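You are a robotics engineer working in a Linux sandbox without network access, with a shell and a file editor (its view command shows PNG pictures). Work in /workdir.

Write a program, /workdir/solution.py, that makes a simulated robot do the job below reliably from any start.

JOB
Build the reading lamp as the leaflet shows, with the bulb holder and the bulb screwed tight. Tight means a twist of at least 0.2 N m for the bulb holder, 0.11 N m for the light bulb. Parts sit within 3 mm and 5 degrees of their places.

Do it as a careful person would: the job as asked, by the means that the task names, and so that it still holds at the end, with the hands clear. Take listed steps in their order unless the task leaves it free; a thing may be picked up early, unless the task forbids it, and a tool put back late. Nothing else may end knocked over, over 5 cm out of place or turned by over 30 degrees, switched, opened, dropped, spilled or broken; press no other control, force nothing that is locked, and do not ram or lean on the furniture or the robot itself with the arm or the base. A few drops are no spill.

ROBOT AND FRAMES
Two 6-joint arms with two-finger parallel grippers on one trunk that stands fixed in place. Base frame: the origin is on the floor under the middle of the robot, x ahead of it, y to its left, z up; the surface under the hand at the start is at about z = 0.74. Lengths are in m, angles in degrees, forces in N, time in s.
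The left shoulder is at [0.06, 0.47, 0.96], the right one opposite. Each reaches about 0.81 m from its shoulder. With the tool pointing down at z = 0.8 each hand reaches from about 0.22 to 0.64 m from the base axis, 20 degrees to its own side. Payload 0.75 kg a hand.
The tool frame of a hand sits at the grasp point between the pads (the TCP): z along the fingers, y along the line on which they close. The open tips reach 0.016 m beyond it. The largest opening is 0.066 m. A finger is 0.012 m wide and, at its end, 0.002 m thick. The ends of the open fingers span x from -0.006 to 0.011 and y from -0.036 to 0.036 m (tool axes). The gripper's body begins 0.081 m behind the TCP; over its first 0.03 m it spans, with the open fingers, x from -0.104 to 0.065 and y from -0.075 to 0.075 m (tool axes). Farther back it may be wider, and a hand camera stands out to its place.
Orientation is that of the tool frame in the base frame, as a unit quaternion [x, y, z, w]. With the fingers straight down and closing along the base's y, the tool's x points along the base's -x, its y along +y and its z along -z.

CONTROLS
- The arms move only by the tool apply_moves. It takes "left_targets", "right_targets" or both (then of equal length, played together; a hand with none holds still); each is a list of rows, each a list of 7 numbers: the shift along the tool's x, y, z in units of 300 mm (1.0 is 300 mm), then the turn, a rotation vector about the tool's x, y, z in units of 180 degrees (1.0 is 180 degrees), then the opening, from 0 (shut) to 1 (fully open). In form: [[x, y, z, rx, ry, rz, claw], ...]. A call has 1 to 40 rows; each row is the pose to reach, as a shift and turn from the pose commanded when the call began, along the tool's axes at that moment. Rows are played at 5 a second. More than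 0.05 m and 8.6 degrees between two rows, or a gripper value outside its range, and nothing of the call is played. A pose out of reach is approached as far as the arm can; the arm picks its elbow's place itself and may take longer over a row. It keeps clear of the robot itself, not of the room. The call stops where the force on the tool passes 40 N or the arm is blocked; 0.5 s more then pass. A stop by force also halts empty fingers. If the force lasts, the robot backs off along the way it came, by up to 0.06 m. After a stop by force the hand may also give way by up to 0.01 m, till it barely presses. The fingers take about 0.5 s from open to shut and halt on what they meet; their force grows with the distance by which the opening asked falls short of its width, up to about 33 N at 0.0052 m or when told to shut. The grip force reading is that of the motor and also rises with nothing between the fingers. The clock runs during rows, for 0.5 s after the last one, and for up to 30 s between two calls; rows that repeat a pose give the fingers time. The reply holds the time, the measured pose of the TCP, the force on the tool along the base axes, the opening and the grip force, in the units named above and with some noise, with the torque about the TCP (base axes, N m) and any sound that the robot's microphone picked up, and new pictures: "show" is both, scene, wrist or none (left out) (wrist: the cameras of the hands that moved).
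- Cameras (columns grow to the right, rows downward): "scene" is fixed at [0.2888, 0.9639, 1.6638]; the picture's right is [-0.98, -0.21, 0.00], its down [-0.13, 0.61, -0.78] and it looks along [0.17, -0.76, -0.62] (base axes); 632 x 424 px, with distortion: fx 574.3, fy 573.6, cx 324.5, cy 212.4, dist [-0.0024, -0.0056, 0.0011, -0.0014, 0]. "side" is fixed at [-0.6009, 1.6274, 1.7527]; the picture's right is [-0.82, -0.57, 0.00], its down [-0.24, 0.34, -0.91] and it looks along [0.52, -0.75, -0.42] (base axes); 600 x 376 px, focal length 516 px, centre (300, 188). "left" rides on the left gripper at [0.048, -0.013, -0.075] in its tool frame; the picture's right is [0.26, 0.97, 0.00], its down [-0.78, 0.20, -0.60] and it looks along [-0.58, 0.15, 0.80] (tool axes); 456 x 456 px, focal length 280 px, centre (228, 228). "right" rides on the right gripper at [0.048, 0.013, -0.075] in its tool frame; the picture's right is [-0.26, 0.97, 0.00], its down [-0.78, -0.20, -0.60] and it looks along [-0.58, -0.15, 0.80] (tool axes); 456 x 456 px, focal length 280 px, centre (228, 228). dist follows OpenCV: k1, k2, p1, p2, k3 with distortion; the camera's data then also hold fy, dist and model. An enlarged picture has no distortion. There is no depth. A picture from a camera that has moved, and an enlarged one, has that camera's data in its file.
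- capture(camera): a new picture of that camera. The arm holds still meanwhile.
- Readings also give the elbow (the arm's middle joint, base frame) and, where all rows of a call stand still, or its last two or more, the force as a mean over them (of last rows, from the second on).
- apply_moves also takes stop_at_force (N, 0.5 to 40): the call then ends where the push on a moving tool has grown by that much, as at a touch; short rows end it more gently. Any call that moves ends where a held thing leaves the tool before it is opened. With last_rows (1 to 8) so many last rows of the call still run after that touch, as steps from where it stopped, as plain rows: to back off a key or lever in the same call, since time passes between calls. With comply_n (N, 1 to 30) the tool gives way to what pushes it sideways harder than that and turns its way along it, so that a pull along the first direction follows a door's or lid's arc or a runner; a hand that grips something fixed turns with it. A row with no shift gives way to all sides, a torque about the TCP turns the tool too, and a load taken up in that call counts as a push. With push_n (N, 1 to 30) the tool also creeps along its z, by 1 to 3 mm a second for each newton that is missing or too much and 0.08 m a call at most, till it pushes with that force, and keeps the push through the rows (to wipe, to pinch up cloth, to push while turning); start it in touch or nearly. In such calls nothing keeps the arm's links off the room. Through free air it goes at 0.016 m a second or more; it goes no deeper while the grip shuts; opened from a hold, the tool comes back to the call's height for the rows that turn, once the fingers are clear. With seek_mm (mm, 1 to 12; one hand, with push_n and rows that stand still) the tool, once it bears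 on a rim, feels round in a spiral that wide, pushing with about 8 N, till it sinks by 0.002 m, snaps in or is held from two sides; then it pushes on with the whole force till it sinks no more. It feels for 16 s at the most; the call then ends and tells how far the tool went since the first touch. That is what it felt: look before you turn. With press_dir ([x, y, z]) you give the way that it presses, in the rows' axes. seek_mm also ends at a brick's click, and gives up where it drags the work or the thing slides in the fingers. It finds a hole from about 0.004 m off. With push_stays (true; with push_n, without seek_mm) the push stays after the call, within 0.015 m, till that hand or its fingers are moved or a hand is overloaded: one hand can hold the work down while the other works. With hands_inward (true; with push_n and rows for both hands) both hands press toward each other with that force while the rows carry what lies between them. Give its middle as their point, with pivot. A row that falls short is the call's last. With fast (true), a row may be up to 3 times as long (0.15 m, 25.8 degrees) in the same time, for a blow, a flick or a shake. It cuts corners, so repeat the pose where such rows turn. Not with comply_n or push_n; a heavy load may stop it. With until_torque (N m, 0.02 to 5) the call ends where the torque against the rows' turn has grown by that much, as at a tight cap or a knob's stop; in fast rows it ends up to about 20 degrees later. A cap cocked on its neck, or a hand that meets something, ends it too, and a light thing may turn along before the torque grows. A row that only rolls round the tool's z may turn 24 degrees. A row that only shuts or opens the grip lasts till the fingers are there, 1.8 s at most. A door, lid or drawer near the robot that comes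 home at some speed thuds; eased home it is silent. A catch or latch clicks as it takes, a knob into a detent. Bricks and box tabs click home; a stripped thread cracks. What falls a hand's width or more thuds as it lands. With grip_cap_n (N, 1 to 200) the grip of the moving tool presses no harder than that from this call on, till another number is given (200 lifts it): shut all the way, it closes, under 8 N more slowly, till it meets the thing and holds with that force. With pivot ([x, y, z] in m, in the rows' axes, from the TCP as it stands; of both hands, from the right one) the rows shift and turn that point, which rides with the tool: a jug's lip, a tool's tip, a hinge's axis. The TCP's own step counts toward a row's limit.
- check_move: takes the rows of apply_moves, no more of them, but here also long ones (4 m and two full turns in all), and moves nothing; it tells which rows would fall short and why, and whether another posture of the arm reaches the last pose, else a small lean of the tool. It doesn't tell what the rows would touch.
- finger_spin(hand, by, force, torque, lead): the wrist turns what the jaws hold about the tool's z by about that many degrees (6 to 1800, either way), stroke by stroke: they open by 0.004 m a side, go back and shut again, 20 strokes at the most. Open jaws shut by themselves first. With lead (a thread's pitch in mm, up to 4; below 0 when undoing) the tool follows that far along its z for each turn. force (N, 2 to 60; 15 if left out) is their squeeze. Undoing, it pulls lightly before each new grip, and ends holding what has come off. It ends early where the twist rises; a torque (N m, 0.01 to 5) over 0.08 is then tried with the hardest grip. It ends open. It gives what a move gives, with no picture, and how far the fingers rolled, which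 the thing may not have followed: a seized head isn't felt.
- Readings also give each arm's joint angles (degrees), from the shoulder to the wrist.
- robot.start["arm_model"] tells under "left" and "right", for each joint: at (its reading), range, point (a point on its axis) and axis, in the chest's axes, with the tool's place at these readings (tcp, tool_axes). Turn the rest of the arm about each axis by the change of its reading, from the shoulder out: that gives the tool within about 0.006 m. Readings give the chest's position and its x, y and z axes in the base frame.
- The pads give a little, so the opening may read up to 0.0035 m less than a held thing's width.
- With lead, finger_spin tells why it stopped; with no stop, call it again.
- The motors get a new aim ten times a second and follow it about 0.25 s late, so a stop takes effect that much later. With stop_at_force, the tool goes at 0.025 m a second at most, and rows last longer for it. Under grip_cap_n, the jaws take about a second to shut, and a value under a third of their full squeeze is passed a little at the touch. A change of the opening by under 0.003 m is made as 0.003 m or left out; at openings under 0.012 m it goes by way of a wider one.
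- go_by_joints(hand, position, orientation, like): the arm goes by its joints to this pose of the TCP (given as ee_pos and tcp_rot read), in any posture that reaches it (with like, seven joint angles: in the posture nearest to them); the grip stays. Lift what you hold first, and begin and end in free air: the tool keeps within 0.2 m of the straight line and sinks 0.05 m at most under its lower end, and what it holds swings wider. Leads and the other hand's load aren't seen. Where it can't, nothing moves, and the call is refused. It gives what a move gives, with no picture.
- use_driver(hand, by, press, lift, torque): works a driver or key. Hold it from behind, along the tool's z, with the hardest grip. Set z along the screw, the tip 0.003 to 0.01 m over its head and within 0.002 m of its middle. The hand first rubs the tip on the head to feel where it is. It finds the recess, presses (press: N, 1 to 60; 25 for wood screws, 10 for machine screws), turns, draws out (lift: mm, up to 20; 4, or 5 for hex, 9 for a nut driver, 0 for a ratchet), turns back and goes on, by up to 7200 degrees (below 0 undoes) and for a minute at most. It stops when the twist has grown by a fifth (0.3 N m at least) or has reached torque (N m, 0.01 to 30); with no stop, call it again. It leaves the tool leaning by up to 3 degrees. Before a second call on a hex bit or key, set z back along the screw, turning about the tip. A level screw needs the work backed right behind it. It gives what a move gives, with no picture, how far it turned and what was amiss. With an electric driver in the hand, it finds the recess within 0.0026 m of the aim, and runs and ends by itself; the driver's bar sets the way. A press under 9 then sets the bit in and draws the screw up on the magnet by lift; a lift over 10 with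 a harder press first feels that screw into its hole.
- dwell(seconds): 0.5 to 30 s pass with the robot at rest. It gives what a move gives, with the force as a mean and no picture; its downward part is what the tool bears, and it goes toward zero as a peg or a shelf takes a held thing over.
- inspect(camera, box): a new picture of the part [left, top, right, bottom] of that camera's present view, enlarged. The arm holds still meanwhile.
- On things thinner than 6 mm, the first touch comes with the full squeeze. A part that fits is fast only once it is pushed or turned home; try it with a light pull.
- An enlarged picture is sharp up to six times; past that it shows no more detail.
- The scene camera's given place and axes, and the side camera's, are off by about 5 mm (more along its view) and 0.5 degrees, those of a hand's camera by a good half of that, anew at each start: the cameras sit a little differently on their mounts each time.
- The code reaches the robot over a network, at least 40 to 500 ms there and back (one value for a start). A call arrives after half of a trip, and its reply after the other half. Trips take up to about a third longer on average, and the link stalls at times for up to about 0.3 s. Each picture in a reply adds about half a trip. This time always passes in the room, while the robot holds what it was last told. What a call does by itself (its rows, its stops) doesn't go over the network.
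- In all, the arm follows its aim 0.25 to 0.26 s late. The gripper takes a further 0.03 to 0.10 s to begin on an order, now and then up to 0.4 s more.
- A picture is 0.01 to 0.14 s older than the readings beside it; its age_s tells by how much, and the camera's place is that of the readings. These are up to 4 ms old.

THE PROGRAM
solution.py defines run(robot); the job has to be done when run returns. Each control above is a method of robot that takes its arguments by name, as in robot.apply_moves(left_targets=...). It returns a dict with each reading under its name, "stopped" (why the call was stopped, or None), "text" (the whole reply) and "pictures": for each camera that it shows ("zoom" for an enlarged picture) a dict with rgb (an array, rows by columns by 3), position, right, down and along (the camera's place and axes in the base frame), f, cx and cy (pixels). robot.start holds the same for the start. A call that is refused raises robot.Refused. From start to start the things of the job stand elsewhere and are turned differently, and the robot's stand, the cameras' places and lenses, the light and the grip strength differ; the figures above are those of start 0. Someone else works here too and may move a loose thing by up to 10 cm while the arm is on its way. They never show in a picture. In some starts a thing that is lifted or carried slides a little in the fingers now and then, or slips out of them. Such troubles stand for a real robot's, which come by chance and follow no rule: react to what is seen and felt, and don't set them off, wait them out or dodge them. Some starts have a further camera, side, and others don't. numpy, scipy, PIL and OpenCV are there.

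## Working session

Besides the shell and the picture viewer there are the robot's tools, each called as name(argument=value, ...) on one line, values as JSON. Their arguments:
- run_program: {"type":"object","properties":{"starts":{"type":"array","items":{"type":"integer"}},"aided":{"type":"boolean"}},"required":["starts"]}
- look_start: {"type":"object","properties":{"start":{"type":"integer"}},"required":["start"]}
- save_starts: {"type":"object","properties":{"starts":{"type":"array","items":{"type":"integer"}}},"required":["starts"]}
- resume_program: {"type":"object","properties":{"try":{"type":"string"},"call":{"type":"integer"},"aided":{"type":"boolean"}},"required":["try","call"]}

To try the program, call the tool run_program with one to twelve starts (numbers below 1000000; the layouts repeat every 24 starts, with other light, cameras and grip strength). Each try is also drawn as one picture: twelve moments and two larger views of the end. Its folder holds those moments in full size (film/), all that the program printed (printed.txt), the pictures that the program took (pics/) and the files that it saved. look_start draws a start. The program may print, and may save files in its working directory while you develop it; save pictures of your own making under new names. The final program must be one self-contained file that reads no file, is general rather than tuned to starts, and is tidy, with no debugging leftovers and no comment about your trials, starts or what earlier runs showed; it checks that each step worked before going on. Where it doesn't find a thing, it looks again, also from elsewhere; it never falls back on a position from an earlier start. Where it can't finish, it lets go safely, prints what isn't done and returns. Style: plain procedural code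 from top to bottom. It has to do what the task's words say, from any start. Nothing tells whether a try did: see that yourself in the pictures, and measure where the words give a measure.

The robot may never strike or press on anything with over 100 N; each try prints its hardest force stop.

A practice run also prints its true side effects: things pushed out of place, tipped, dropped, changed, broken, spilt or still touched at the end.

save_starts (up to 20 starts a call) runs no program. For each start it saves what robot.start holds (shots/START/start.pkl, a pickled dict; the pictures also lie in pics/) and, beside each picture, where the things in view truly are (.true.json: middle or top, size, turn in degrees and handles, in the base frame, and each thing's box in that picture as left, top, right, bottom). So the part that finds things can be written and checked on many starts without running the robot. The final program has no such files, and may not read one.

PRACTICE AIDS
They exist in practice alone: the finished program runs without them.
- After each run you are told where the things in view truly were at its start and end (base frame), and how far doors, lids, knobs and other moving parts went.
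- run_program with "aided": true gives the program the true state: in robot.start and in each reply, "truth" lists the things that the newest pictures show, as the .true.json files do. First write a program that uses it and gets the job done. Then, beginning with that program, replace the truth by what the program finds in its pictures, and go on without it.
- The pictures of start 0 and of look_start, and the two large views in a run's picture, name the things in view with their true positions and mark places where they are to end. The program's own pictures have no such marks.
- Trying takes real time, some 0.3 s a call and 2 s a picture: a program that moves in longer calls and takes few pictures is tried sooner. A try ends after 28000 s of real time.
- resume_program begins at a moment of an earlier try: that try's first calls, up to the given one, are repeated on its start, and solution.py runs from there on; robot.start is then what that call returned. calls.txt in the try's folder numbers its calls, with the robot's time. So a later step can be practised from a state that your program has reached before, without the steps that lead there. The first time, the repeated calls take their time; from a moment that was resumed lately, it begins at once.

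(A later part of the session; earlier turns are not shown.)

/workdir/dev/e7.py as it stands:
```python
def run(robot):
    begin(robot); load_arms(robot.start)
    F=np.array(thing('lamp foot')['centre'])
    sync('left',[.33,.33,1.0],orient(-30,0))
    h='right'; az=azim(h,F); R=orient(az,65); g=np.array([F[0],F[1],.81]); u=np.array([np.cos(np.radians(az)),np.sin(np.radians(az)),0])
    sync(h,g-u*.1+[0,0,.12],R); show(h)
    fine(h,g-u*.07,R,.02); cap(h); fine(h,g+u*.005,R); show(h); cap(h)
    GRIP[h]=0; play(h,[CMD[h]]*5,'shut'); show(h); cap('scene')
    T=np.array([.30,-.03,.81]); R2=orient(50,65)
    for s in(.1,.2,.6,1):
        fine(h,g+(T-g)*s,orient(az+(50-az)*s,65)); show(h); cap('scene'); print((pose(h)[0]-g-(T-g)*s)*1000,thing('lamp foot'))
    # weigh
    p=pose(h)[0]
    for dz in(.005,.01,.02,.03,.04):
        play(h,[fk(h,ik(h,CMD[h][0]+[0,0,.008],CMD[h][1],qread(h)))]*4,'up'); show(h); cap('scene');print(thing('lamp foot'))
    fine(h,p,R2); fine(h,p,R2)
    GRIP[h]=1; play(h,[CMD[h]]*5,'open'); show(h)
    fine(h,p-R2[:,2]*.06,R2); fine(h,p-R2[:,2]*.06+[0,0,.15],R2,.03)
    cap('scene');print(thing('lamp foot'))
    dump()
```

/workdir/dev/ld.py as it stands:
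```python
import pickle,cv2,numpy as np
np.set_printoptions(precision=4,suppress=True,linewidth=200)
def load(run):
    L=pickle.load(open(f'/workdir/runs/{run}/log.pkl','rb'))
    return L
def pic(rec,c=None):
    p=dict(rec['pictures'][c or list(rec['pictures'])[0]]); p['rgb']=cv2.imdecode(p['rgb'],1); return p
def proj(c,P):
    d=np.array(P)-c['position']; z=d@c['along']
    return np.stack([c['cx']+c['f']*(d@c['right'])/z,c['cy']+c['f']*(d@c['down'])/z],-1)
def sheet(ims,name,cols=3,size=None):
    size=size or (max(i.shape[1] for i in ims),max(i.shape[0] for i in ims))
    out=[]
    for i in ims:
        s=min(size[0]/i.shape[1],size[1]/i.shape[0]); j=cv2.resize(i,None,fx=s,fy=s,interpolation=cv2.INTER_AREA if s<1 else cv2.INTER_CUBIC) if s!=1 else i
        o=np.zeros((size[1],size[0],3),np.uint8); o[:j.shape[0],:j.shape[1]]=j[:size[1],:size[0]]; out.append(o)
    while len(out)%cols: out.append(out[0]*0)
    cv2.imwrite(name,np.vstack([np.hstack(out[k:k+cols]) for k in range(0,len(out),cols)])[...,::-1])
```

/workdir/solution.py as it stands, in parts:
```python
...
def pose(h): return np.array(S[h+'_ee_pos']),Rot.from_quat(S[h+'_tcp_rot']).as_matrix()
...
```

View /workdir/runs/011_start1/film.png

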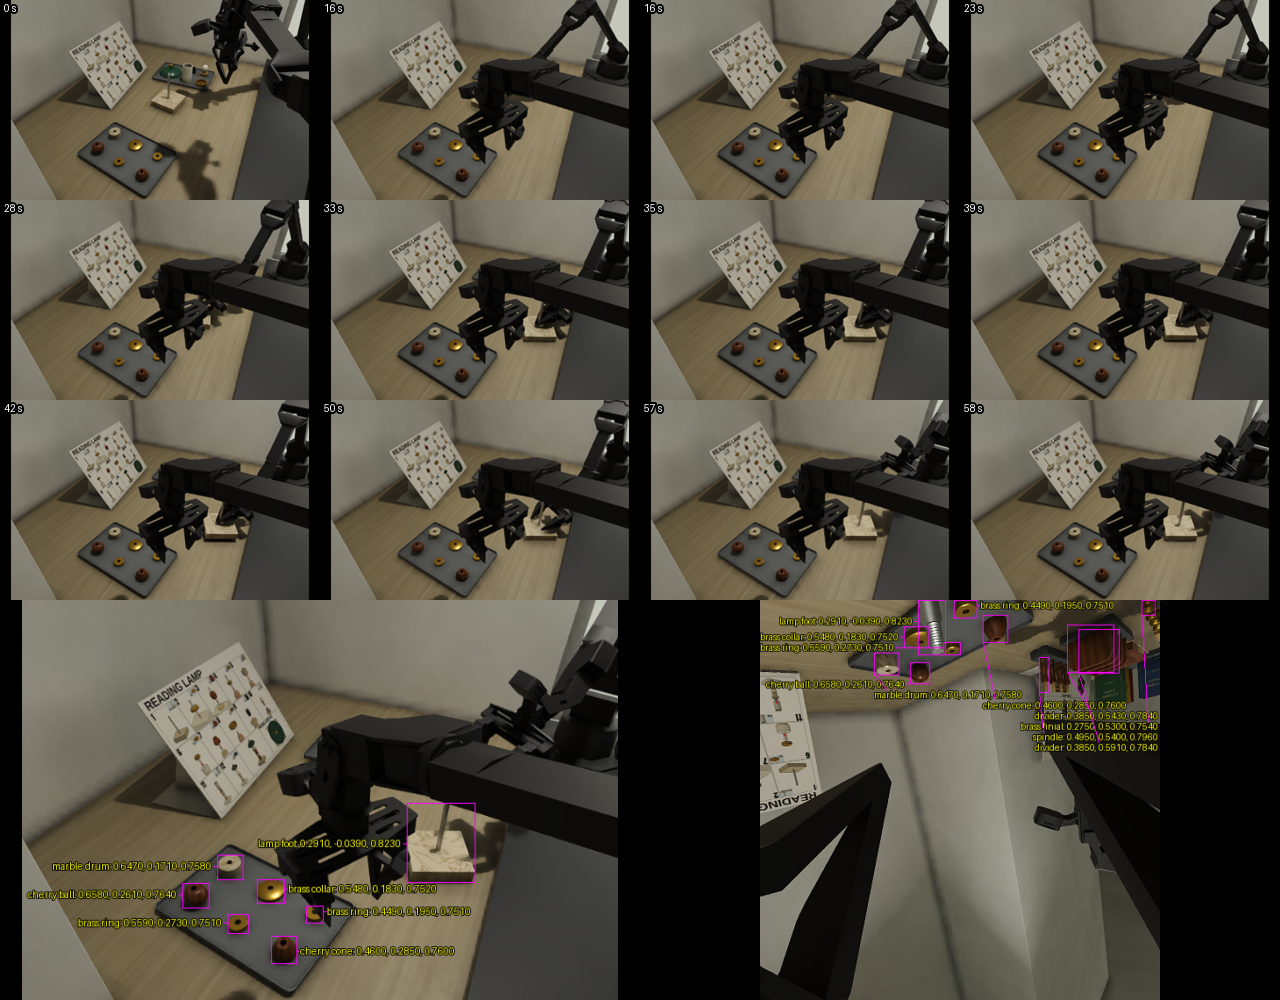

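```bash
cd /workdir
mkdir -p src; cat > src/00_head.py <<'E'
"""Build the reading lamp of the leaflet.

The arms first calibrate themselves by looking at the parts from several postures. The right hand then
slides the foot to where both hands reach it from above. Part by part, a hand finds the part, picks it
up, measures how it lies in the fingers, and sets it on the lamp; holder and bulb are screwed tight.
"""
import math

import cv2
import numpy as np
from scipy.optimize import least_squares
from scipy.spatial import ConvexHull
from scipy.spatial.transform import Rotation

MM = 0.001
UP = np.array([0.0, 0.0, 1.0])
TABLE = 0.74
TRAY = TABLE + 6 * MM
HANDS = ("left", "right")
FULL_OPEN = 0.066

# Half sections (radius, height in mm) of the round parts, anticlockwise from the underside.
BORE = 5.75
SECTION = {
    "collar": [(BORE, 0), (26, 0), (26, 7), (21, 9.5), (14, 11.3), (BORE, 12)],
    "ball": [(BORE, 0)] + [(22 * math.cos(a), 18 + 22 * math.sin(a)) for a in np.linspace(-0.958, 0.958, 9)] + [(BORE, 36)],
    "ring": [(BORE, 0), (17, 0), (17, 9), (16, 10), (BORE, 10)],
    "drum": [(BORE, 0), (22, 0), (22, 24), (21, 25), (BORE, 25)],
    "cone": [(BORE, 0), (18, 0), (21, 4), (21, 12), (12, 28), (BORE, 28)],
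    "dish": [(BORE, 0), (29.5, 0), (29.5, 14), (26.5, 14), (26.5, 4), (BORE, 4)],
    "holder": [(0, 0), (13, 0), (13, 33), (12, 34), (7, 34), (7, 22), (0, 22)],
    "bulb": [(0, 0), (6.5, 0), (6.5, 14), (9, 20), (16, 38), (16, 46), (12, 54), (6, 58), (0, 59)],
    "sleeve": [(22, 0), (25, 0), (25, 96), (22, 96)],
    "shade": [(0, 0), (66, 0), (63, 12), (52, 26), (33, 37), (9, 42), (9, 55), (7, 57), (0, 57)],
    "foot": [(0, 30), (5, 30), (5, 155), (4, 156), (4, 166), (3, 167), (0, 167)],
}
SLAB = (60 * MM, 30 * MM)  # half width and height of the foot's marble slab

# Corners (x, y behind the pad, z in mm) of a finger, in the tool's axes.
FINGER = [(-6, 0, 16), (6, 0, 16), (-6, 2, 16), (6, 2, 16), (-22, 0, -55), (36, 0, -55), (-22, 16, -55), (36, 16, -55)]

state = {}
E
cat > src/10_kin.py <<'E'


# ---------------------------------------------------------------- kinematics

def unit(v):
    return np.asarray(v, float) / np.linalg.norm(v)


def turned(rotvec):
    return cv2.Rodrigues(np.asarray(rotvec, float))[0]


def turn_of(R):
    return Rotation.from_matrix(R).as_rotvec()


def attitude(azimuth, tilt, roll=0.0):
    """Tool axes with the fingers leaning from straight down toward an azimuth (degrees)."""
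    return Rotation.from_euler("ZYZ", [azimuth, 180 - tilt, roll], degrees=True).as_matrix()


def load_arm(start, hand):
    model, real = start["arm_model"][hand], [0, 1, 3, 4, 5, 6]
    chest = np.array(start["chest position"])
    tcp = np.array(model["tcp"]) + chest
    axes = Rotation.from_matrix(np.array(model["tool_axes"]).T).as_matrix()
    camera = start["pictures"][hand]
    return {
        "real": real, "at": np.radians(model["at"])[real], "range": np.radians(model["range"])[real],
        "axis": [unit(model["axis"][j]) for j in real], "point": np.array(model["point"])[real] + chest,
        "tcp": tcp, "axes": axes,
        "camera_at": axes.T @ (camera["position"] - tcp), "camera_axes": axes.T @ camera_axes(camera),
        "errors": np.zeros(12), "opening": 1.0, "command": None,
    }


def camera_axes(picture):
    return Rotation.from_matrix(np.array([picture["right"], picture["down"], picture["along"]]).T).as_matrix()


def chain(hand, q):
    """Tool position and axes, joint axes and joint points at the joint angles q."""
    arm = state[hand]
    R, shift, axes, points = np.eye(3), np.zeros(3), [], []
    for axis, point, angle in zip(arm["axis"], arm["point"], q - arm["at"]):
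        axes.append(R @ axis)
        points.append(R @ point + shift)
        R = R @ turned(axis * angle)
        shift = points[-1] - R @ point
    return R @ arm["tcp"] + shift, R @ arm["axes"], np.array(axes), np.array(points)


def solve_joints(hand, p, R, q):
    """Joint angles near q that put the tool at p, R."""
    q = np.array(q, float)
    for _ in range(80):
        at, axes_now, axes, points = chain(hand, q)
        miss = np.r_[p - at, turn_of(R @ axes_now.T)]
        if np.abs(miss).max() < 1e-6:
            break
        J = np.vstack([np.cross(axes, at - points).T, axes.T])
        step = np.linalg.solve(J.T @ J + 1e-6 * np.eye(6), J.T @ miss)
        q += step * min(1.0, 0.3 / np.abs(step).max())
    return q


def true_tool(hand, q, errors=None):
    """Where the tool really is when the joints read q."""
    errors = state[hand]["errors"] if errors is None else errors
    return chain(hand, q + errors[:6])[:2]


def true_camera(hand, q, errors=None):
    arm = state[hand]
    errors = arm["errors"] if errors is None else errors
    p, R = true_tool(hand, q, errors)
    return p + R @ (arm["camera_at"] + errors[6:9]), R @ turned(errors[9:12]) @ arm["camera_axes"]
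E
cat > src/30_vision.py <<'E'


# ---------------------------------------------------------------- outlines in pictures

def make_view(hand, picture, reading):
    """A hand camera's picture together with the joint angles and the opening at which it was taken."""
    arm = state[hand]
    R = camera_axes(picture) @ arm["camera_axes"].T
    guess = np.radians(reading[hand + "_joint angles"])[arm["real"]]
    view = {"hand": hand, "q": solve_joints(hand, picture["position"] - R @ arm["camera_at"], R, guess),
            "opening": reading[hand + "_gripper_width"], "f": picture["f"],
            "centre": np.array([picture["cx"], picture["cy"]]) - 0.5,
            "image": cv2.GaussianBlur(np.asarray(picture["rgb"], np.float32), (0, 0), 0.8)}
    return placed_view(view)


def placed_view(view):
    view["eye"], view["axes"] = true_camera(view["hand"], view["q"])
    view["hands"] = [(*true_tool(view["hand"], view["q"]), view["opening"])]
    return view


def project(view, points):
    local = (points - view["eye"]) @ view["axes"]
    return view["centre"] + view["f"] * local[..., :2] / np.maximum(local[..., 2:], 1e-3)


def sample(image, pixels):
    flat = pixels.reshape(-1, pixels.shape[-2], 2).astype(np.float32)
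    values = cv2.remap(image, flat[..., 0], flat[..., 1], cv2.INTER_LINEAR, borderMode=cv2.BORDER_REPLICATE)
    return values.reshape(pixels.shape[:-1] + image.shape[2:])


def in_frame(view, pixels, margin=3):
    rows, columns = view["image"].shape[:2]
    return (pixels > margin).all(-1) & (pixels < [columns - 1 - margin, rows - 1 - margin]).all(-1)


def thing(kind, p, R=None):
    """A part with the middle of its underside at p."""
    return {"kind": kind, "p": np.array(p, float), "R": np.eye(3) if R is None else R}


def section(kind):
    return np.array(SECTION[kind], float) * MM


def radius(kind):
    return SLAB[0] * math.sqrt(2) if kind == "foot" else section(kind)[:, 0].max()


def height(kind):
    return section(kind)[:, 1].max()


def round_outline(kind, eye, spacing):
    """Points and tangents (in the part's axes) of the silhouette and the sharp rims seen from the eye."""
    corners = section(kind)
    sides = np.roll(corners, -1, 0) - corners
    normals = np.c_[sides[:, 1], -sides[:, 0]] / np.linalg.norm(sides, axis=1)[:, None]
    away, bearing = math.hypot(eye[0], eye[1]) + 1e-9, math.atan2(eye[1], eye[0])
    points, tangents = [], []
    for i, (r, z) in enumerate(corners):
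        before, after = normals[i - 1], normals[i]
        if r > 0:
            angle = np.linspace(0, 2 * np.pi, max(16, int(2 * np.pi * r / spacing)), endpoint=False)
            faces = [n[0] * (away * np.cos(angle) - r) + n[1] * (eye[2] - z) > 0 for n in (before, after)]
            convex = before[0] * after[1] - before[1] * after[0] > 0
            seen = ((faces[0] != faces[1]) & convex) | (faces[0] & faces[1] & (before @ after < 0.75))
            c, s = np.cos(angle[seen] + bearing), np.sin(angle[seen] + bearing)
            points.append(np.c_[r * c, r * s, np.full(len(c), z)])
            tangents.append(np.c_[-s, c, 0 * c])
        grazing = (r * after[0] - after[1] * (eye[2] - z)) / (after[0] * away) if after[0] > 0.05 else 2
        if abs(grazing) < 1:
            count = int(np.linalg.norm(sides[i]) / spacing + 0.7)
            line = corners[i] + (np.arange(count)[:, None] + 0.5) / max(count, 1) * sides[i]
            for angle in (bearing + math.acos(grazing), bearing - math.acos(grazing)):
                c, s = math.cos(angle), math.sin(angle)
                points.append(np.c_[line[:, 0] * c, line[:, 0] * s, line[:, 1]])
                tangents.append(np.tile(unit([sides[i][0] * c, sides[i][0] * s, sides[i][1]]), (count, 1)))
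    return np.vstack(points), np.vstack(tangents)


def slab_outline(eye, spacing):
    half, top = SLAB
    run = np.arange(-half + spacing, half - spacing / 2, 2 * spacing)[:, None]
    points, tangents = [], []
    for out in np.array([[1, 0, 0], [0, 1, 0], [-1, 0, 0], [0, -1, 0]], float):
        along = np.cross(UP, out)
        for z in (top, 0) if eye @ out > half else (top,):
            points.append(out * half + UP * z + run * along)
            tangents.append(np.tile(along, (len(run), 1)))
    return np.vstack(points), np.vstack(tangents)


def hidden_by_part(part, points, eye):
    """Which of the points the part hides from the eye."""
    kind = part["kind"]
    if kind not in state["solids"]:
        solid = np.zeros((900, 460), np.uint8)
        cv2.fillPoly(solid, [np.round(section(kind) / MM * 5 * 16).astype(np.int32) + [0, 16 * 5]], 1, shift=4)
        state["solids"][kind] = cv2.erode(solid, np.ones((3, 3), np.uint8)) > 0
    start = (points - part["p"]) @ part["R"]
    ray = (eye - points) @ part["R"]
    ray /= np.linalg.norm(ray, axis=1)[:, None]
    wide = section(kind)[:, 0].max()
    flat = np.maximum((ray[:, :2] ** 2).sum(1), 1e-6)
    nearest = -(start[:, :2] * ray[:, :2]).sum(1) / flat
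    half = wide / np.sqrt(flat)
    near, far = np.maximum(nearest - half, 0.8 * MM), np.clip(nearest + half, 0.8 * MM, 0.4)
    steps = near[:, None] + np.maximum(far - near, 0)[:, None] * np.linspace(0, 1, 60)
    local = start[:, None] + steps[..., None] * ray[:, None]
    row = np.clip(local[..., 2] / MM * 5 + 5.5, 0, 899).astype(int)
    column = np.clip(np.hypot(local[..., 0], local[..., 1]) / MM * 5 + 0.5, 0, 459).astype(int)
    return state["solids"][kind][row, column].any(1)


def finger_corners(side, opening, grow=0.0):
    corners = np.array(FINGER, float) * MM
    corners += grow * np.sign(corners - corners[:4].mean(0) + [0, 0, 1 * MM])
    return (corners + [0, opening / 2, 0]) * [1, side, 1]


def hidden_by_fingers(view, points):
    hidden = np.zeros(len(points), bool)
    for p, R, opening in view["hands"]:
        eye, local = (view["eye"] - p) @ R, (points - p) @ R
        for side in (1, -1):
            planes = ConvexHull(finger_corners(side, opening, 1.2 * MM)).equations
            a = planes[:, :3] @ eye + planes[:, 3]
            b = local @ planes[:, :3].T + planes[:, 3]
            cross = a / np.where(np.abs(a - b) < 1e-12, 1e-12, a - b)
            enter = np.where(b < a, cross, 0).max(1, initial=0)
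            leave = np.where(b > a, cross, 1).min(1, initial=1)
            hidden |= enter < leave
    return hidden


def outline(parts, view, others=(), spacing=None):
    """The visible outline of the parts: points in the base frame, their pixels and the normals there."""
    points, tangents = [], []
    for part in parts:
        eye = (view["eye"] - part["p"]) @ part["R"]
        gap = spacing or max(0.6 * MM, radius(part["kind"]) / 25, 2 * np.linalg.norm(eye) / view["f"])
        pieces = [round_outline(part["kind"], eye, gap if part["kind"] != "foot" else gap / 2)]
        if part["kind"] == "foot":
            pieces.append(slab_outline(eye, gap))
        for local, along in pieces:
            points.append(part["p"] + local @ part["R"].T)
            tangents.append(along @ part["R"].T)
    points, tangents = np.vstack(points), np.vstack(tangents)
    for part in list(parts) + list(others):
        keep = ~hidden_by_part(part, points, view["eye"])
        points, tangents = points[keep], tangents[keep]
    pixels = project(view, points)
    along = project(view, points + 1e-4 * tangents) - pixels
    normals = along[:, ::-1] * [1, -1] / (np.linalg.norm(along, axis=1)[:, None] + 1e-12)
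    visible = in_frame(view, pixels) & ~hidden_by_fingers(view, points)
    return points, pixels, normals, visible


def find_edges(view, pixels, normals, reach):
    """For each outline point, how far along its normal the best edge lies, and how clear it is (0 to 1)."""
    step = max(0.5, reach / 16)
    offsets = np.arange(-round(reach / step) - 2, round(reach / step) + 3) * step
    line = pixels[:, None] + offsets[None, :, None] * normals[:, None]
    across = normals[:, None, ::-1] * [1, -1]
    colours = sum(sample(view["image"], line + k * across) for k in (-1.2, 0, 1.2)) / 3
    slope = (colours[:, 2:] - colours[:, :-2]) / (2 * step) / (colours.mean(1, keepdims=True) + 25)
    strength = np.linalg.norm(slope, axis=2)
    middle, offsets = strength[:, 1:-1], offsets[2:-2]
    peak = (middle >= strength[:, :-2]) & (middle > strength[:, 2:])
    clear = middle ** 2 / (middle ** 2 + 0.04 ** 2)
    best = (peak * clear * middle ** 0.25 * np.exp(-(offsets / reach) ** 2)).argmax(1)
    rows = np.arange(len(pixels))
    a, b, c = (strength[rows, best + k] for k in (0, 1, 2))
    fine = np.clip((a - c) / np.minimum(2 * (a - 2 * b + c), -1e-9), -0.5, 0.5)
    return offsets[best] + fine * step, clear[rows, best] * peak[rows, best]


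def moved(part, pivot, shift, rotvec):
    R = turned(rotvec)
    return thing(part["kind"], pivot + shift + R @ (part["p"] - pivot), R @ part["R"])


def middle_of(part):
    return part["p"] + part["R"][:, 2] * height(part["kind"]) / 2


def fit_outline(parts, views, spread, reaches, others=()):
    """Shift and turn the parts as one body till their outline lies on the edges in the views.

    spread: how far the body may be off (3 shifts, 3 turns); reaches: how far edges are sought (m), pass
    by pass. Gives the moved parts and the share of the outline that found an edge.
    """
    pivot, total, share = middle_of(parts[0]), np.zeros(6), 0.0
    for reach in reaches:
        J, miss, clear, scale = [], [], [], []
        for view in views:
            points, pixels, normals, visible = outline(parts, view, others)
            if visible.sum() < 8:
                continue
            points, pixels, normals = points[visible], pixels[visible], normals[visible]
            per_m = view["f"] / np.median((points - view["eye"]) @ view["axes"][:, 2])
            span = max(reach * per_m, 1.5)
            offset, weight = find_edges(view, pixels, normals, span)
            pull = np.stack([((project(view, points + 1e-5 * e) - pixels) * normals).sum(1) for e in np.eye(3)], 1) / 1e-5
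            J.append(np.c_[pull, np.cross(points - pivot, pull)])
            miss.append(offset)
            clear.append(weight)
            scale.append(np.full(len(offset), max(span / 4, 0.5)))
        if not J:
            return parts, 0.0
        J, miss, clear, scale = np.vstack(J), np.concatenate(miss), np.concatenate(clear), np.concatenate(scale)
        step = np.zeros(6)
        for soft in (4, 2, 1, 1, 1):
            w = clear / (1 + ((miss - J @ step) / (soft * scale)) ** 2) ** 2 / (2 * scale) ** 2
            step = np.linalg.solve((J.T * w) @ J + np.diag(1 / np.square(spread)), (J.T * w) @ miss - total / np.square(spread))
        share = float(np.mean(clear * (np.abs(miss - J @ step) < 1.6 * scale)))
        parts = [moved(part, pivot, step[:3], step[3:]) for part in parts]
        pivot, total = pivot + step[:3], total + step
    return parts, share
E
cat > dev/vz.py <<'E'
import sys,glob,pickle,cv2,numpy as np
from ld import load,pic,sheet
G=globals()
for f in sorted(glob.glob('/workdir/src/[0-8]*.py')): exec(compile(open(f).read(),f,'exec'),G)
NAMES={'brass collar':'collar','cherry ball':'ball','brass ring':'ring','marble drum':'drum','cherry cone':'cone','brass dish':'dish','bulb holder':'holder','light bulb':'bulb','opal sleeve':'sleeve','lamp shade':'shade','lamp foot':'foot'}
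def setup(s):
    st=pickle.load(open(f'/workdir/shots/{s%24}/start.pkl','rb')) if isinstance(s,int) else s
    state['solids']={}
    for h in HANDS: state[h]=load_arm(st,h)
    return st
def truths(T):
    out=[]
    for t in T:
        if t['name'] in NAMES:
            out.append(thing(NAMES[t['name']],t['centre'][:2]+[t['foot_top_z'][0]],turned([0,0,np.radians(t['yaw'])]) if t['name']=='lamp foot' else None))
    return out
def draw(view,parts,others=(),scale=1,col=(255,0,255),gain=1.3,im=None):
    if im is None: im=cv2.resize(np.clip(view['image']*gain,0,255).astype(np.uint8),None,fx=scale,fy=scale,interpolation=cv2.INTER_CUBIC)
    if parts:
        P,U,N,vis=outline(parts,view,others)
        for u,v in zip(U,vis):
            if np.abs(u).max()<5000: cv2.circle(im,tuple(int(x) for x in ((u+.5)*scale-.5)*16),10 if v else 6,col if v else (0,255,255),-1,cv2.LINE_AA,4)
    return im
E
cd dev; cat > t1.py <<'E'
from vz import *
setup(1); L=load('007_start1'); T=truths(L[0]['truth'])
state['left']['errors'][:]=np.r_[np.radians([-.04,.2,-.32,-.13,.4,-.3]),np.array([-1.66,1.46,5.99])*MM,np.radians([.02,.09,0])]
ims=[]
for i in (4,14,9,22,6,20,21,23,13,7,31,33):
    r=L[i]; v=make_view('left',pic(r),r)
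    if i>30:
        im=draw(v,[])
        for s in(1,-1):
            p,R,o=v['hands'][0]; U=project(v,p+finger_corners(s,o)@R.T); cv2.polylines(im,[cv2.convexHull(U.astype(np.int32))],True,(0,255,0))
        ims.append(im); continue
    c=[t for t in T if t['kind']==NAMES[r['tag']]]; t=min(c,key=lambda t:np.linalg.norm(project(v,middle_of(t))-228))
    (f,),sh=fit_outline([t],[v],[.002,.002,.0003,1e-3,1e-3,1e-6],[.002,.001,.0005,.0004])
    print(i,t['kind'],((f['p']-t['p'])*1000).round(2),round(sh,2))
    ims.append(draw(v,[f]))
sheet(ims,'a.png',4)
E
time python3 t1.py
```

```text
4 collar [ 0.82 -0.36  0.57] 0.58
14 ball [ 0.07  0.19 -0.24] 0.7
9 cone [-0.2  -0.83 -0.25] 0.45
22 drum [-0.01  0.01 -0.13] 0.57
6 ring [-0.07 -0.27 -0.02] 0.74
20 collar [ 0.28 -0.07  0.82] 0.73
21 ball [-0.26 -0.77  0.11] 0.66
23 ring [-0.15 -0.7  -0.04] 0.64
13 collar [ 0.3   0.67 -0.16] 0.62
7 drum [ 0.86 -0.69 -0.18] 0.59
real	0m1.013s
user	0m0.981s
sys	0m0.119s
```

View /workdir/dev/a.png

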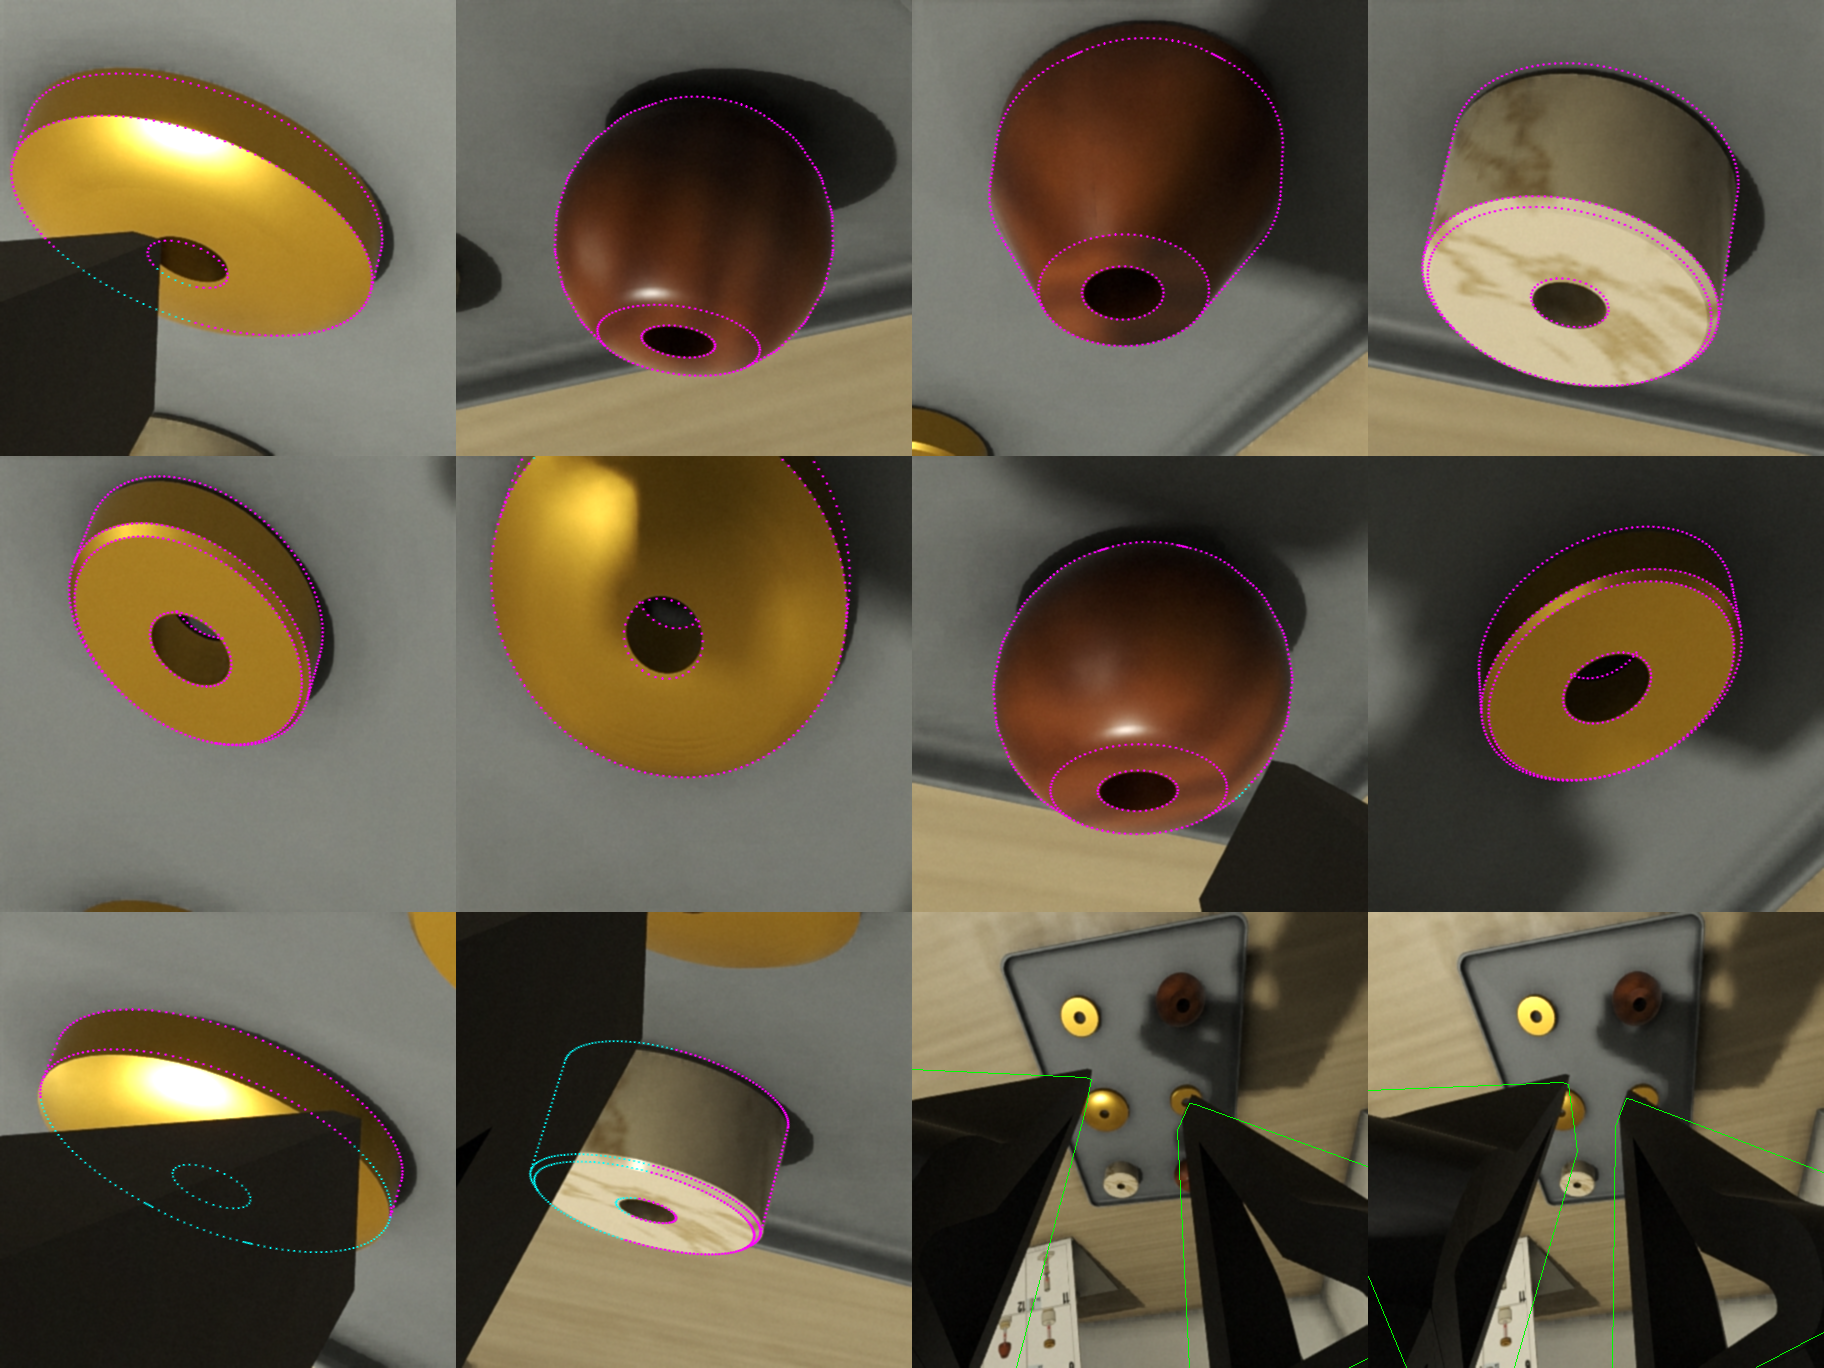

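```bash
cd /workdir; cat > src/20_motion.py <<'E'


# ---------------------------------------------------------------- moving

class Trouble(Exception):
    """A step that cannot be finished."""


# Half width of each joint's friction band; the shoulder's grows with its load.
FRICTION = np.radians([0.17, 1.2, 0.42, 0.15, 0.22, 0.2])


def call(name, **arguments):
    reply = getattr(state["robot"], name)(**arguments)
    state["reading"].update({key: value for key, value in reply.items() if key != "pictures"})
    return reply


def joints(hand):
    """The joint angles as read, refined by the finer reading of the tool's pose."""
    reading = state["reading"]
    coarse = np.radians(reading[hand + "_joint angles"])[state[hand]["real"]]
    R = Rotation.from_quat(reading[hand + "_tcp_rot"]).as_matrix()
    return solve_joints(hand, np.array(reading[hand + "_ee_pos"]), R, coarse)


def tool(hand):
    return true_tool(hand, joints(hand))


def opening(hand):
    return state["reading"][hand + "_gripper_width"]


def bearing(hand, p):
    """The azimuth of p as seen from the hand's shoulder."""
    away = np.asarray(p) - state[hand]["point"][1]
    return math.degrees(math.atan2(away[1], away[0]))


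def posture(hand, p, R):
    """Joint readings that put the tool at p, R with the elbow up, or None if that is out of easy reach."""
    arm = state[hand]
    wrist = p - 0.2 * R[:, 2]
    if np.linalg.norm(wrist - arm["point"][1]) > 0.594:
        return None
    for pitch in (70, -30):
        q = np.radians([bearing(hand, wrist) * arm["axis"][0][2], 20, 85, 0, pitch, 0])
        _, R0, axes, _ = chain(hand, q)
        q[5] = turn_of(R @ R0.T) @ axes[5]
        q = solve_joints(hand, p, R, q) - arm["errors"][:6]
        q = (q + np.pi) % (2 * np.pi) - np.pi
        inside = (q > arm["range"][:, 0] + 0.07).all() and (q < arm["range"][:, 1] - 0.07).all()
        if inside and abs(q[3]) < np.radians(100) and np.linalg.norm(true_tool(hand, q)[0] - p) < MM:
            return q
    return None


def sag_and_friction(hand, q):
    """What to add to the command against gravity, and against friction in the way of motion."""
    p, R, axes, points = chain(hand, q)
    weights = [((points[1] + points[2]) / 2, 7.8), ((points[2] + points[4]) / 2, 7.8), (p - 0.13 * R[:, 2], 8.8)]
    shoulder, elbow = (sum(np.cross(at - points[j], -weight * UP) @ axes[j] for at, weight in weights[j - 1:]) for j in (1, 2))
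    return -np.radians([0, 0.19 * shoulder, 0.09 * elbow, 0, 0, 0]), FRICTION * [1, 0.45 + 0.07 * abs(shoulder), 1, 1, 1, 1]


def play(hand, commands, **options):
    """Send joint commands as rows, and keep track of the commanded pose."""
    arm = state[hand]
    for first in range(0, len(commands), 36):
        p0, R0 = arm["command"]
        poses = [chain(hand, q)[:2] for q in commands[first:first + 36]]
        rows = [np.r_[R0.T @ (p - p0) / 0.3, turn_of(R0.T @ R) / np.pi, arm["opening"]].tolist() for p, R in poses]
        reply = call("apply_moves", **{hand + "_targets": rows}, **options)
        arm["command"] = poses[-1]
        if reply["stopped"]:
            guess_command(hand)
            return False
    return True


def guess_command(hand):
    """After the robot has moved a hand by its own rules, take the command to be where the hand rests."""
    q = joints(hand)
    state[hand]["command"] = chain(hand, q + sag_and_friction(hand, q)[0])[:2]


def jump(hand, p, R):
    """Go through free air by the joints; this also makes the commanded pose known exactly."""
    q = posture(hand, np.asarray(p, float), R)
    if q is None:
        raise Trouble(f"the {hand} hand cannot reach {np.round(p, 3)}")
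    at, axes = chain(hand, q + sag_and_friction(hand, q)[0])[:2]
    reply = call("go_by_joints", hand=hand, position=at.tolist(), orientation=Rotation.from_matrix(axes).as_quat().tolist(),
                 like=np.insert(np.degrees(q), 2, 0).tolist())
    state[hand]["command"] = at, axes
    if reply["stopped"]:
        guess_command(hand)
        raise Trouble(f"the {hand} arm was stopped: {reply['stopped']}")


def glide(hand, p, R=None, step=0.012, **options):
    """Go along a straight line, leading each moving joint by its friction and easing off at the end."""
    errors = state[hand]["errors"][:6]
    path = [joints(hand)]
    p0, R0 = true_tool(hand, path[0])
    turn = np.zeros(3) if R is None else turn_of(R @ R0.T)
    count = math.ceil(1.57 * max(np.linalg.norm(p - p0) / step, np.degrees(np.linalg.norm(turn)) / 4.5)) + 1
    for share in 0.5 - 0.5 * np.cos(np.pi * np.arange(1, count + 1) / count):
        path.append(solve_joints(hand, p0 + (p - p0) * share, turned(turn * share) @ R0, path[-1] + errors) - errors)
    commands = []
    for i in range(1, count + 1):
        sag, friction = sag_and_friction(hand, path[i])
        way = np.clip((path[min(count, i + 2)] - path[max(0, i - 3)]) / np.radians(0.06), -1, 1)
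        commands.append(path[i] + sag + friction * way)
    return play(hand, commands + commands[-1:] * 2 + [path[-1] + sag], **options)


def settle(hand, p, R, across=0.5 * MM, along=1.2 * MM, tries=6):
    """Glide to p, R until the hand is there within the given distances, sideways and in height."""
    for _ in range(tries):
        glide(hand, p, R)
        miss = tool(hand)[0] - p
        if math.hypot(miss[0], miss[1]) < across and abs(miss[2]) < along:
            return True
    return False


def set_opening(hand, width, **options):
    arm = state[hand]
    arm["opening"] = float(np.clip(width / FULL_OPEN, 0, 1))
    call("apply_moves", **{hand + "_targets": [[0, 0, 0, 0, 0, 0, arm["opening"]]] * 3}, **options)
E
cat > src/35_search.py <<'E'


# ---------------------------------------------------------------- taking pictures and searching them

def look(hand):
    reply = call("capture", camera=hand)
    return make_view(hand, reply["pictures"][hand], state["reading"])


def look_closely(hand, points):
    """An enlarged picture that takes in the points."""
    size, f = state[hand]["lens"]
    eye, axes = true_camera(hand, joints(hand))
    pixels = project({"eye": eye, "axes": axes, "f": f, "centre": np.full(2, size / 2)}, np.asarray(points))
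    low, high = np.clip(pixels.min(0), 0, size), np.clip(pixels.max(0), 0, size)
    half = np.clip((high - low).max() / 2 + 4, size / 10, size / 2)
    middle = np.clip((low + high) / 2, half, size - half)
    reply = call("inspect", camera=hand, box=[int(round(x)) for x in np.r_[middle - half, middle + half]])
    return make_view(hand, reply["pictures"]["zoom"], state["reading"])


def around(part, margin):
    """Points on a cylinder that encloses the part with a margin."""
    r, angle = radius(part["kind"]) + margin, np.linspace(0, 2 * np.pi, 12, endpoint=False)
    local = [[r * math.cos(a), r * math.sin(a), z] for a in angle for z in (-margin / 2, height(part["kind"]) + margin / 2)]
    return part["p"] + np.array(local) @ part["R"].T


def edge_field(view, shrink):
    """Strength and doubled direction of the edges, and the colours, in the picture shrunk by a factor."""
    cache = view.setdefault("fields", {})
    if shrink not in cache:
        image = cv2.GaussianBlur(view["image"], (0, 0), 0.5 * shrink)
        level = cv2.GaussianBlur(image, (0, 0), 2 * shrink) + 25
        gx, gy = (cv2.Sobel(image, cv2.CV_32F, *way) * (shrink / 8) / level for way in ((1, 0), (0, 1)))
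        power = (gx * gx + gy * gy).sum(2) + 0.05 ** 2
        field = np.dstack([(gx * gx - gy * gy).sum(2) / power, 2 * (gx * gy).sum(2) / power])
        cache[shrink] = cv2.GaussianBlur(field, (0, 0), 0.6 * shrink)
    return cache[shrink]


def colour_field(view, kind):
    """How well each pixel's colour suits the part's material (0 to 1)."""
    cache = view.setdefault("fields", {})
    material = MATERIAL[kind]
    if material not in cache:
        image = view["image"] * state[view["hand"]]["balance"]
        r, g, b = np.log(image + 3).transpose(2, 0, 1)
        suits = np.ones_like(r)
        for value, (low, high), soft in zip((r - g, g - b, g), COLOUR[material], (0.04, 0.07, 0.2)):
            suits /= 1 + (np.maximum(np.maximum(low - value, value - high), 0) / soft) ** 2
        cache[material] = suits
    return cache[material]


def match(view, part, shifts, others=()):
    """How well the part, moved by each of the shifts, matches the picture's edges and colours."""
    depth = (middle_of(part) - view["eye"]) @ view["axes"][:, 2]
    size = min(radius(part["kind"]), 45 * MM)
    points, _, normals, visible = outline([part], view, others, spacing=radius(part["kind"]) / 7)
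    if visible.sum() < 0.5 * len(points) or depth < 0.04:
        return np.zeros(len(shifts))
    points, normals = points[visible], normals[visible]
    field = edge_field(view, max(1, round(size * view["f"] / depth / 13)))
    doubled = np.c_[normals[:, 0] ** 2 - normals[:, 1] ** 2, 2 * normals[:, 0] * normals[:, 1]]
    pixels = project(view, points + shifts[:, None])
    edges = ((sample(field, pixels) * doubled).sum(2) * in_frame(view, pixels)).mean(1)
    hull = ConvexHull(pixels[len(shifts) // 2]).vertices
    rim = pixels[:, hull if part["kind"] != "foot" else np.flatnonzero(points[:, 2] < part["p"][2] + SLAB[1] + MM)]
    centre = (rim.min(1, keepdims=True) + rim.max(1, keepdims=True)) / 2
    inside = np.concatenate([centre + (rim - centre) * share for share in (0.5, 0.8)], 1)
    return np.maximum(edges, 0) * (0.15 + 0.85 * sample(colour_field(view, part["kind"]), inside).mean(1))


def search(view, kind, centre, within, z, others=(), count=3):
    """The best places for an upright part within a distance of the centre: a list of (score, part)."""
    found, tile = [], 0.05
    tiles = np.arange(-math.ceil(within / tile - 0.5), math.ceil(within / tile - 0.5) + 1) * tile
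    for dx in tiles:
        for dy in tiles:
            p = np.array([centre[0] + dx, centre[1] + dy, z])
            if math.hypot(dx, dy) > within + tile * 0.71 or not (WORK_AREA[0] < p[:2]).all() or not (p[:2] < WORK_AREA[1]).all():
                continue
            depth = (p - view["eye"]) @ view["axes"][:, 2]
            if depth < 0.05 or not in_frame(view, project(view, p), -20):
                continue
            pitch = max(min(radius(kind), 45 * MM) / 12, depth / view["f"])
            half = min(tile / 2, within)
            line = np.linspace(-half, half, 2 * math.ceil(half / pitch) + 1)
            shifts = np.stack(np.meshgrid(line, line, [0.0]), -1).reshape(-1, 3)
            for yaw in np.radians(np.arange(0, 90, 6)) if kind == "foot" else [0.0]:
                scores = match(view, thing(kind, p, turned(UP * yaw)), shifts, others)
                found.append((float(scores.max()), thing(kind, p + shifts[scores.argmax()], turned(UP * yaw))))
    best = []
    for score, part in sorted(found, key=lambda entry: -entry[0]):
        if len(best) < count and score > 0 and all(np.linalg.norm(part["p"] - other["p"]) > radius(kind) for _, other in best):
            best.append((score, part))
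    return best
E
python3 - <<'E'
import re
s=open('/workdir/src/00_head.py').read()
s=s.replace('''"collar": [(BORE, 0), (26, 0), (26, 7), (21, 9.5), (14, 11.3), (BORE, 12)]''','''"collar": [(BORE, 0), (26, 0), (26, 7.8), (21, 10), (14, 11.5), (BORE, 12)]''')
s=s.replace('[(BORE, 0), (17, 0), (17, 9)','[(BORE, 0), (16, 0), (17, 1), (17, 9)').replace('[(BORE, 0), (22, 0), (22, 24)','[(BORE, 0), (21, 0), (22, 1), (22, 24)').replace('(18, 0), (21, 4), (21, 12)','(21, 0), (21, 12)')
s=s.replace('state = {}','''# Materials, and their colours as ranges of log(red/green), log(green/blue) and log(green).
MATERIAL = {"collar": "brass", "ring": "brass", "dish": "brass", "ball": "cherry", "cone": "cherry", "drum": "pale",
            "foot": "pale", "sleeve": "pale", "bulb": "pale", "holder": "black", "shade": "green"}
COLOUR = {"brass": [(0.1, 0.5), (0.6, 2.5), (2.5, 6)], "cherry": [(0.45, 1.3), (0.1, 1.2), (1.5, 5)],
          "pale": [(-0.02, 0.2), (0.05, 0.5), (3.9, 6)], "black": [(-0.2, 0.3), (-0.2, 0.3), (0, 3.5)],
          "green": [(-1.2, -0.25), (0.1, 0.8), (2, 5)]}
WORK_AREA = np.array([[0.17, -0.66], [0.8, 0.5]])

state = {}''')
open('/workdir/src/00_head.py','w').write(s)
s=open('/workdir/src/10_kin.py').read()
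s=s.replace('''        "errors": np.zeros(12),''','''        "lens": (camera["rgb"].shape[0], camera["f"]), "balance": np.ones(3, np.float32),
        "errors": np.zeros(12),''')
open('/workdir/src/10_kin.py','w').write(s)
E
cat > dev/hooks.py <<'E'

# ======== development hooks (not part of the final program)
import pickle,time,traceback
np.set_printoptions(precision=4,suppress=True,linewidth=200)
LOG=[]
_call=call
def _rec(name,r,args):
    rec={k:v for k,v in state['reading'].items() if k not in('arm_model','pictures')}
    rec['tag']=name; rec['n']=len(LOG); rec['args']={k:v for k,v in args.items() if 'targets' not in k}
    rec['errors']={h:state[h]['errors'].copy() for h in HANDS if h in state}
    rec['pictures']={c:{k:(cv2.imencode('.png',np.ascontiguousarray(v))[1] if k=='rgb' else v) for k,v in p.items()} for c,p in r.get('pictures',{}).items()}
    LOG.append(rec)
def call(name,**a):
    r=_call(name,**a); _rec(name,r,a)
    if r['stopped']: print('   [stopped]',len(LOG)-1,name,r['stopped'])
    return r
def dump(): pickle.dump(LOG,open('log.pkl','wb'))
TN={'brass collar':'collar','cherry ball':'ball','brass ring':'ring','marble drum':'drum','cherry cone':'cone','brass dish':'dish','bulb holder':'holder','light bulb':'bulb','opal sleeve':'sleeve','lamp shade':'shade','lamp foot':'foot'}
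def truth(kind): return [t for t in state['reading'].get('truth',[]) if TN.get(t['name'])==kind]
def show(h,tag=''):
    S=state['reading']; print('  ',tag,'#',len(LOG)-1,'t',S['t'],h,'p',np.round(tool(h)[0],4),'F',S[h+'_wrist_force'],'M',S[h+'_moment'],'w',S[h+'_gripper_width'],'g',S[h+'_grip_force'],'q',S[h+'_joint angles'])
def dev_begin(robot):
    state.update(robot=robot,reading={k:v for k,v in robot.start.items() if k!='pictures'},solids={})
    for h in HANDS: state[h]=load_arm(robot.start,h)
    _rec('start',robot.start,{}); LOG[0]['start']={k:v for k,v in robot.start.items()}
E
cat > dev/e8.py <<'E'
def aim(hand,target,distance,R,row=0.30):
    arm=state[hand]; size,f=arm['lens']
    ray=R@arm['camera_axes']@unit([0,(row-.5)*size/f,1])
    return target-distance*ray-R@arm['camera_at']
SURVEY=[(0,0,0,.36),(0,0,0,.26),(0,0,75,.28),(0,0,150,.28),(0,35,160,.27),(50,30,100,.27),(0,0,-75,.28),(-50,30,-100,.27),(0,0,-150,.28),(0,25,0,.30)]
def run(robot):
    dev_begin(robot)
    try:
        for h,sg in(('left',1),('right',-1)): jump(h,[.30,.36*sg,1.05],attitude(bearing(h,[.30,.36*sg,1.05]),0))
        for h,sg,c in(('left',1,[.56,.235,.76]),('right',-1,[.54,-.36,.78])):
            c=np.array(c)
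            for daz,tilt,roll,d in SURVEY:
                R=attitude(bearing(h,c)+daz,tilt,roll); p=aim(h,c,d,R); q=posture(h,p,R)
                print(h,daz,tilt,roll,p,None if q is None else np.degrees(q).round())
                if q is None: continue
                jump(h,p,R); look(h)
            c=np.array([.555,-.07,.80])
            for daz,tilt,roll,d in [(0,10,0,.33),(0,35,120,.33)]:
                R=attitude(bearing(h,c)+daz,tilt,roll); p=aim(h,c,d,R); q=posture(h,p,R)
                print(h,daz,tilt,roll,p,None if q is None else np.degrees(q).round())
                if q is None: continue
                jump(h,p,R); look(h)
            jump(h,[.30,.36*sg,1.05],attitude(bearing(h,[.30,.36*sg,1.05]),0))
    finally: dump()
E
cat > dev/mk.sh <<'E'
#!/bin/bash
# mk.sh exp.py : library + hooks + experiment
cd /workdir; cat src/[0-8]*.py dev/hooks.py dev/$1 > solution.py; python3 -m py_compile solution.py
E
chmod +x dev/mk.sh; dev/mk.sh e8.py; cd dev; python3 - <<'E'
from vz import *
setup(0)
exec(open('e8.py').read())
for h,c in(('left',[.56,.235,.76]),('right',[.54,-.36,.78]),('left',[.555,-.07,.8]),('right',[.555,-.07,.8])):
    c=np.array(c)
    for daz,tilt,roll,d in SURVEY if abs(c[1])>.1 else [(0,10,0,.33),(0,35,120,.33)]:
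        R=attitude(bearing(h,c)+daz,tilt,roll); p=aim(h,c,d,R); q=posture(h,p,R)
        print(h,daz,tilt,roll,p,None if q is None else np.degrees(q).round())
E
```

```text
left 0 0 0 [0.497  0.2471 1.0268] [27. 28. 57.  0. 95.  2.]
left 0 0 0 [0.5282 0.2413 0.932 ] [26. 36. 61. -0. 83.  1.]
left 0 0 75 [0.5574 0.2736 0.951 ] [ 22.  39.  52.  -0.  89. -79.]
left 0 0 150 [0.5966 0.2476 0.951 ] None
left 0 35 160 [0.4961 0.287  0.9256] [  22.    9.  113.    5.   23. -167.]
left 50 30 100 [0.4608 0.2282 0.9159] [ 42.  19.  98. -34.  56. -15.]
left 0 0 -75 [0.543  0.2002 0.951 ] [29. 45. 41.  0. 94. 79.]
left -50 30 -100 [0.5086 0.3023 0.9244] [10. 20. 95. 33. 57. 18.]
left 0 0 -150 [0.5892 0.2095 0.951 ] None
left 0 25 0 [0.4392 0.2796 0.9318] [ 27.   3. 115.  -1.  36.   3.]
right 0 0 0 [ 0.4748 -0.3561  1.0476] [15. 14. 74. -0. 92.  2.]
right 0 0 0 [ 0.5066 -0.3573  0.9528] [14. 22. 80. -0. 78.  1.]
right 0 0 75 [ 0.5325 -0.3209  0.9718] [17. 29. 66.  0. 86. 80.]
right 0 0 150 [ 0.5759 -0.3427  0.9718] [ 14.  38.  50.   0.  92. 151.]
right 0 35 160 [ 0.4669 -0.375   0.9503] [ 13.  -3. 123.  -0.  25. 161.]
right 50 30 100 [ 0.4761 -0.4133  0.9463] [ -5.   8. 107.  34.  57.  15.]
right 0 0 -75 [ 0.5269 -0.3976  0.9718] [  9.  24.  74.  -0.  82. -79.]
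right -50 30 -100 [ 0.4422 -0.3316  0.9355] [ 33.   7. 111. -35.  56. -11.]
right 0 0 -150 [ 0.5729 -0.3824  0.9718] [  10.   35.   55.   -0.   90. -153.]
right 0 25 0 [ 0.4112 -0.3758  0.9523] [ 16.  -9. 126.  -2.  39.   4.]
left 0 10 0 [ 0.4819 -0.0102  1.0255] None
left 0 35 120 [0.5096 0.0574 1.0037] [  41.   29.   66.    4.   50. -128.]
right 0 10 0 [ 0.4718 -0.1168  1.0262] [41. 32. 50. -0. 88.  2.]
right 0 35 120 [ 0.45   -0.1056  1.0191] [ 44.  13.  88.  -4.  44. 127.]
```

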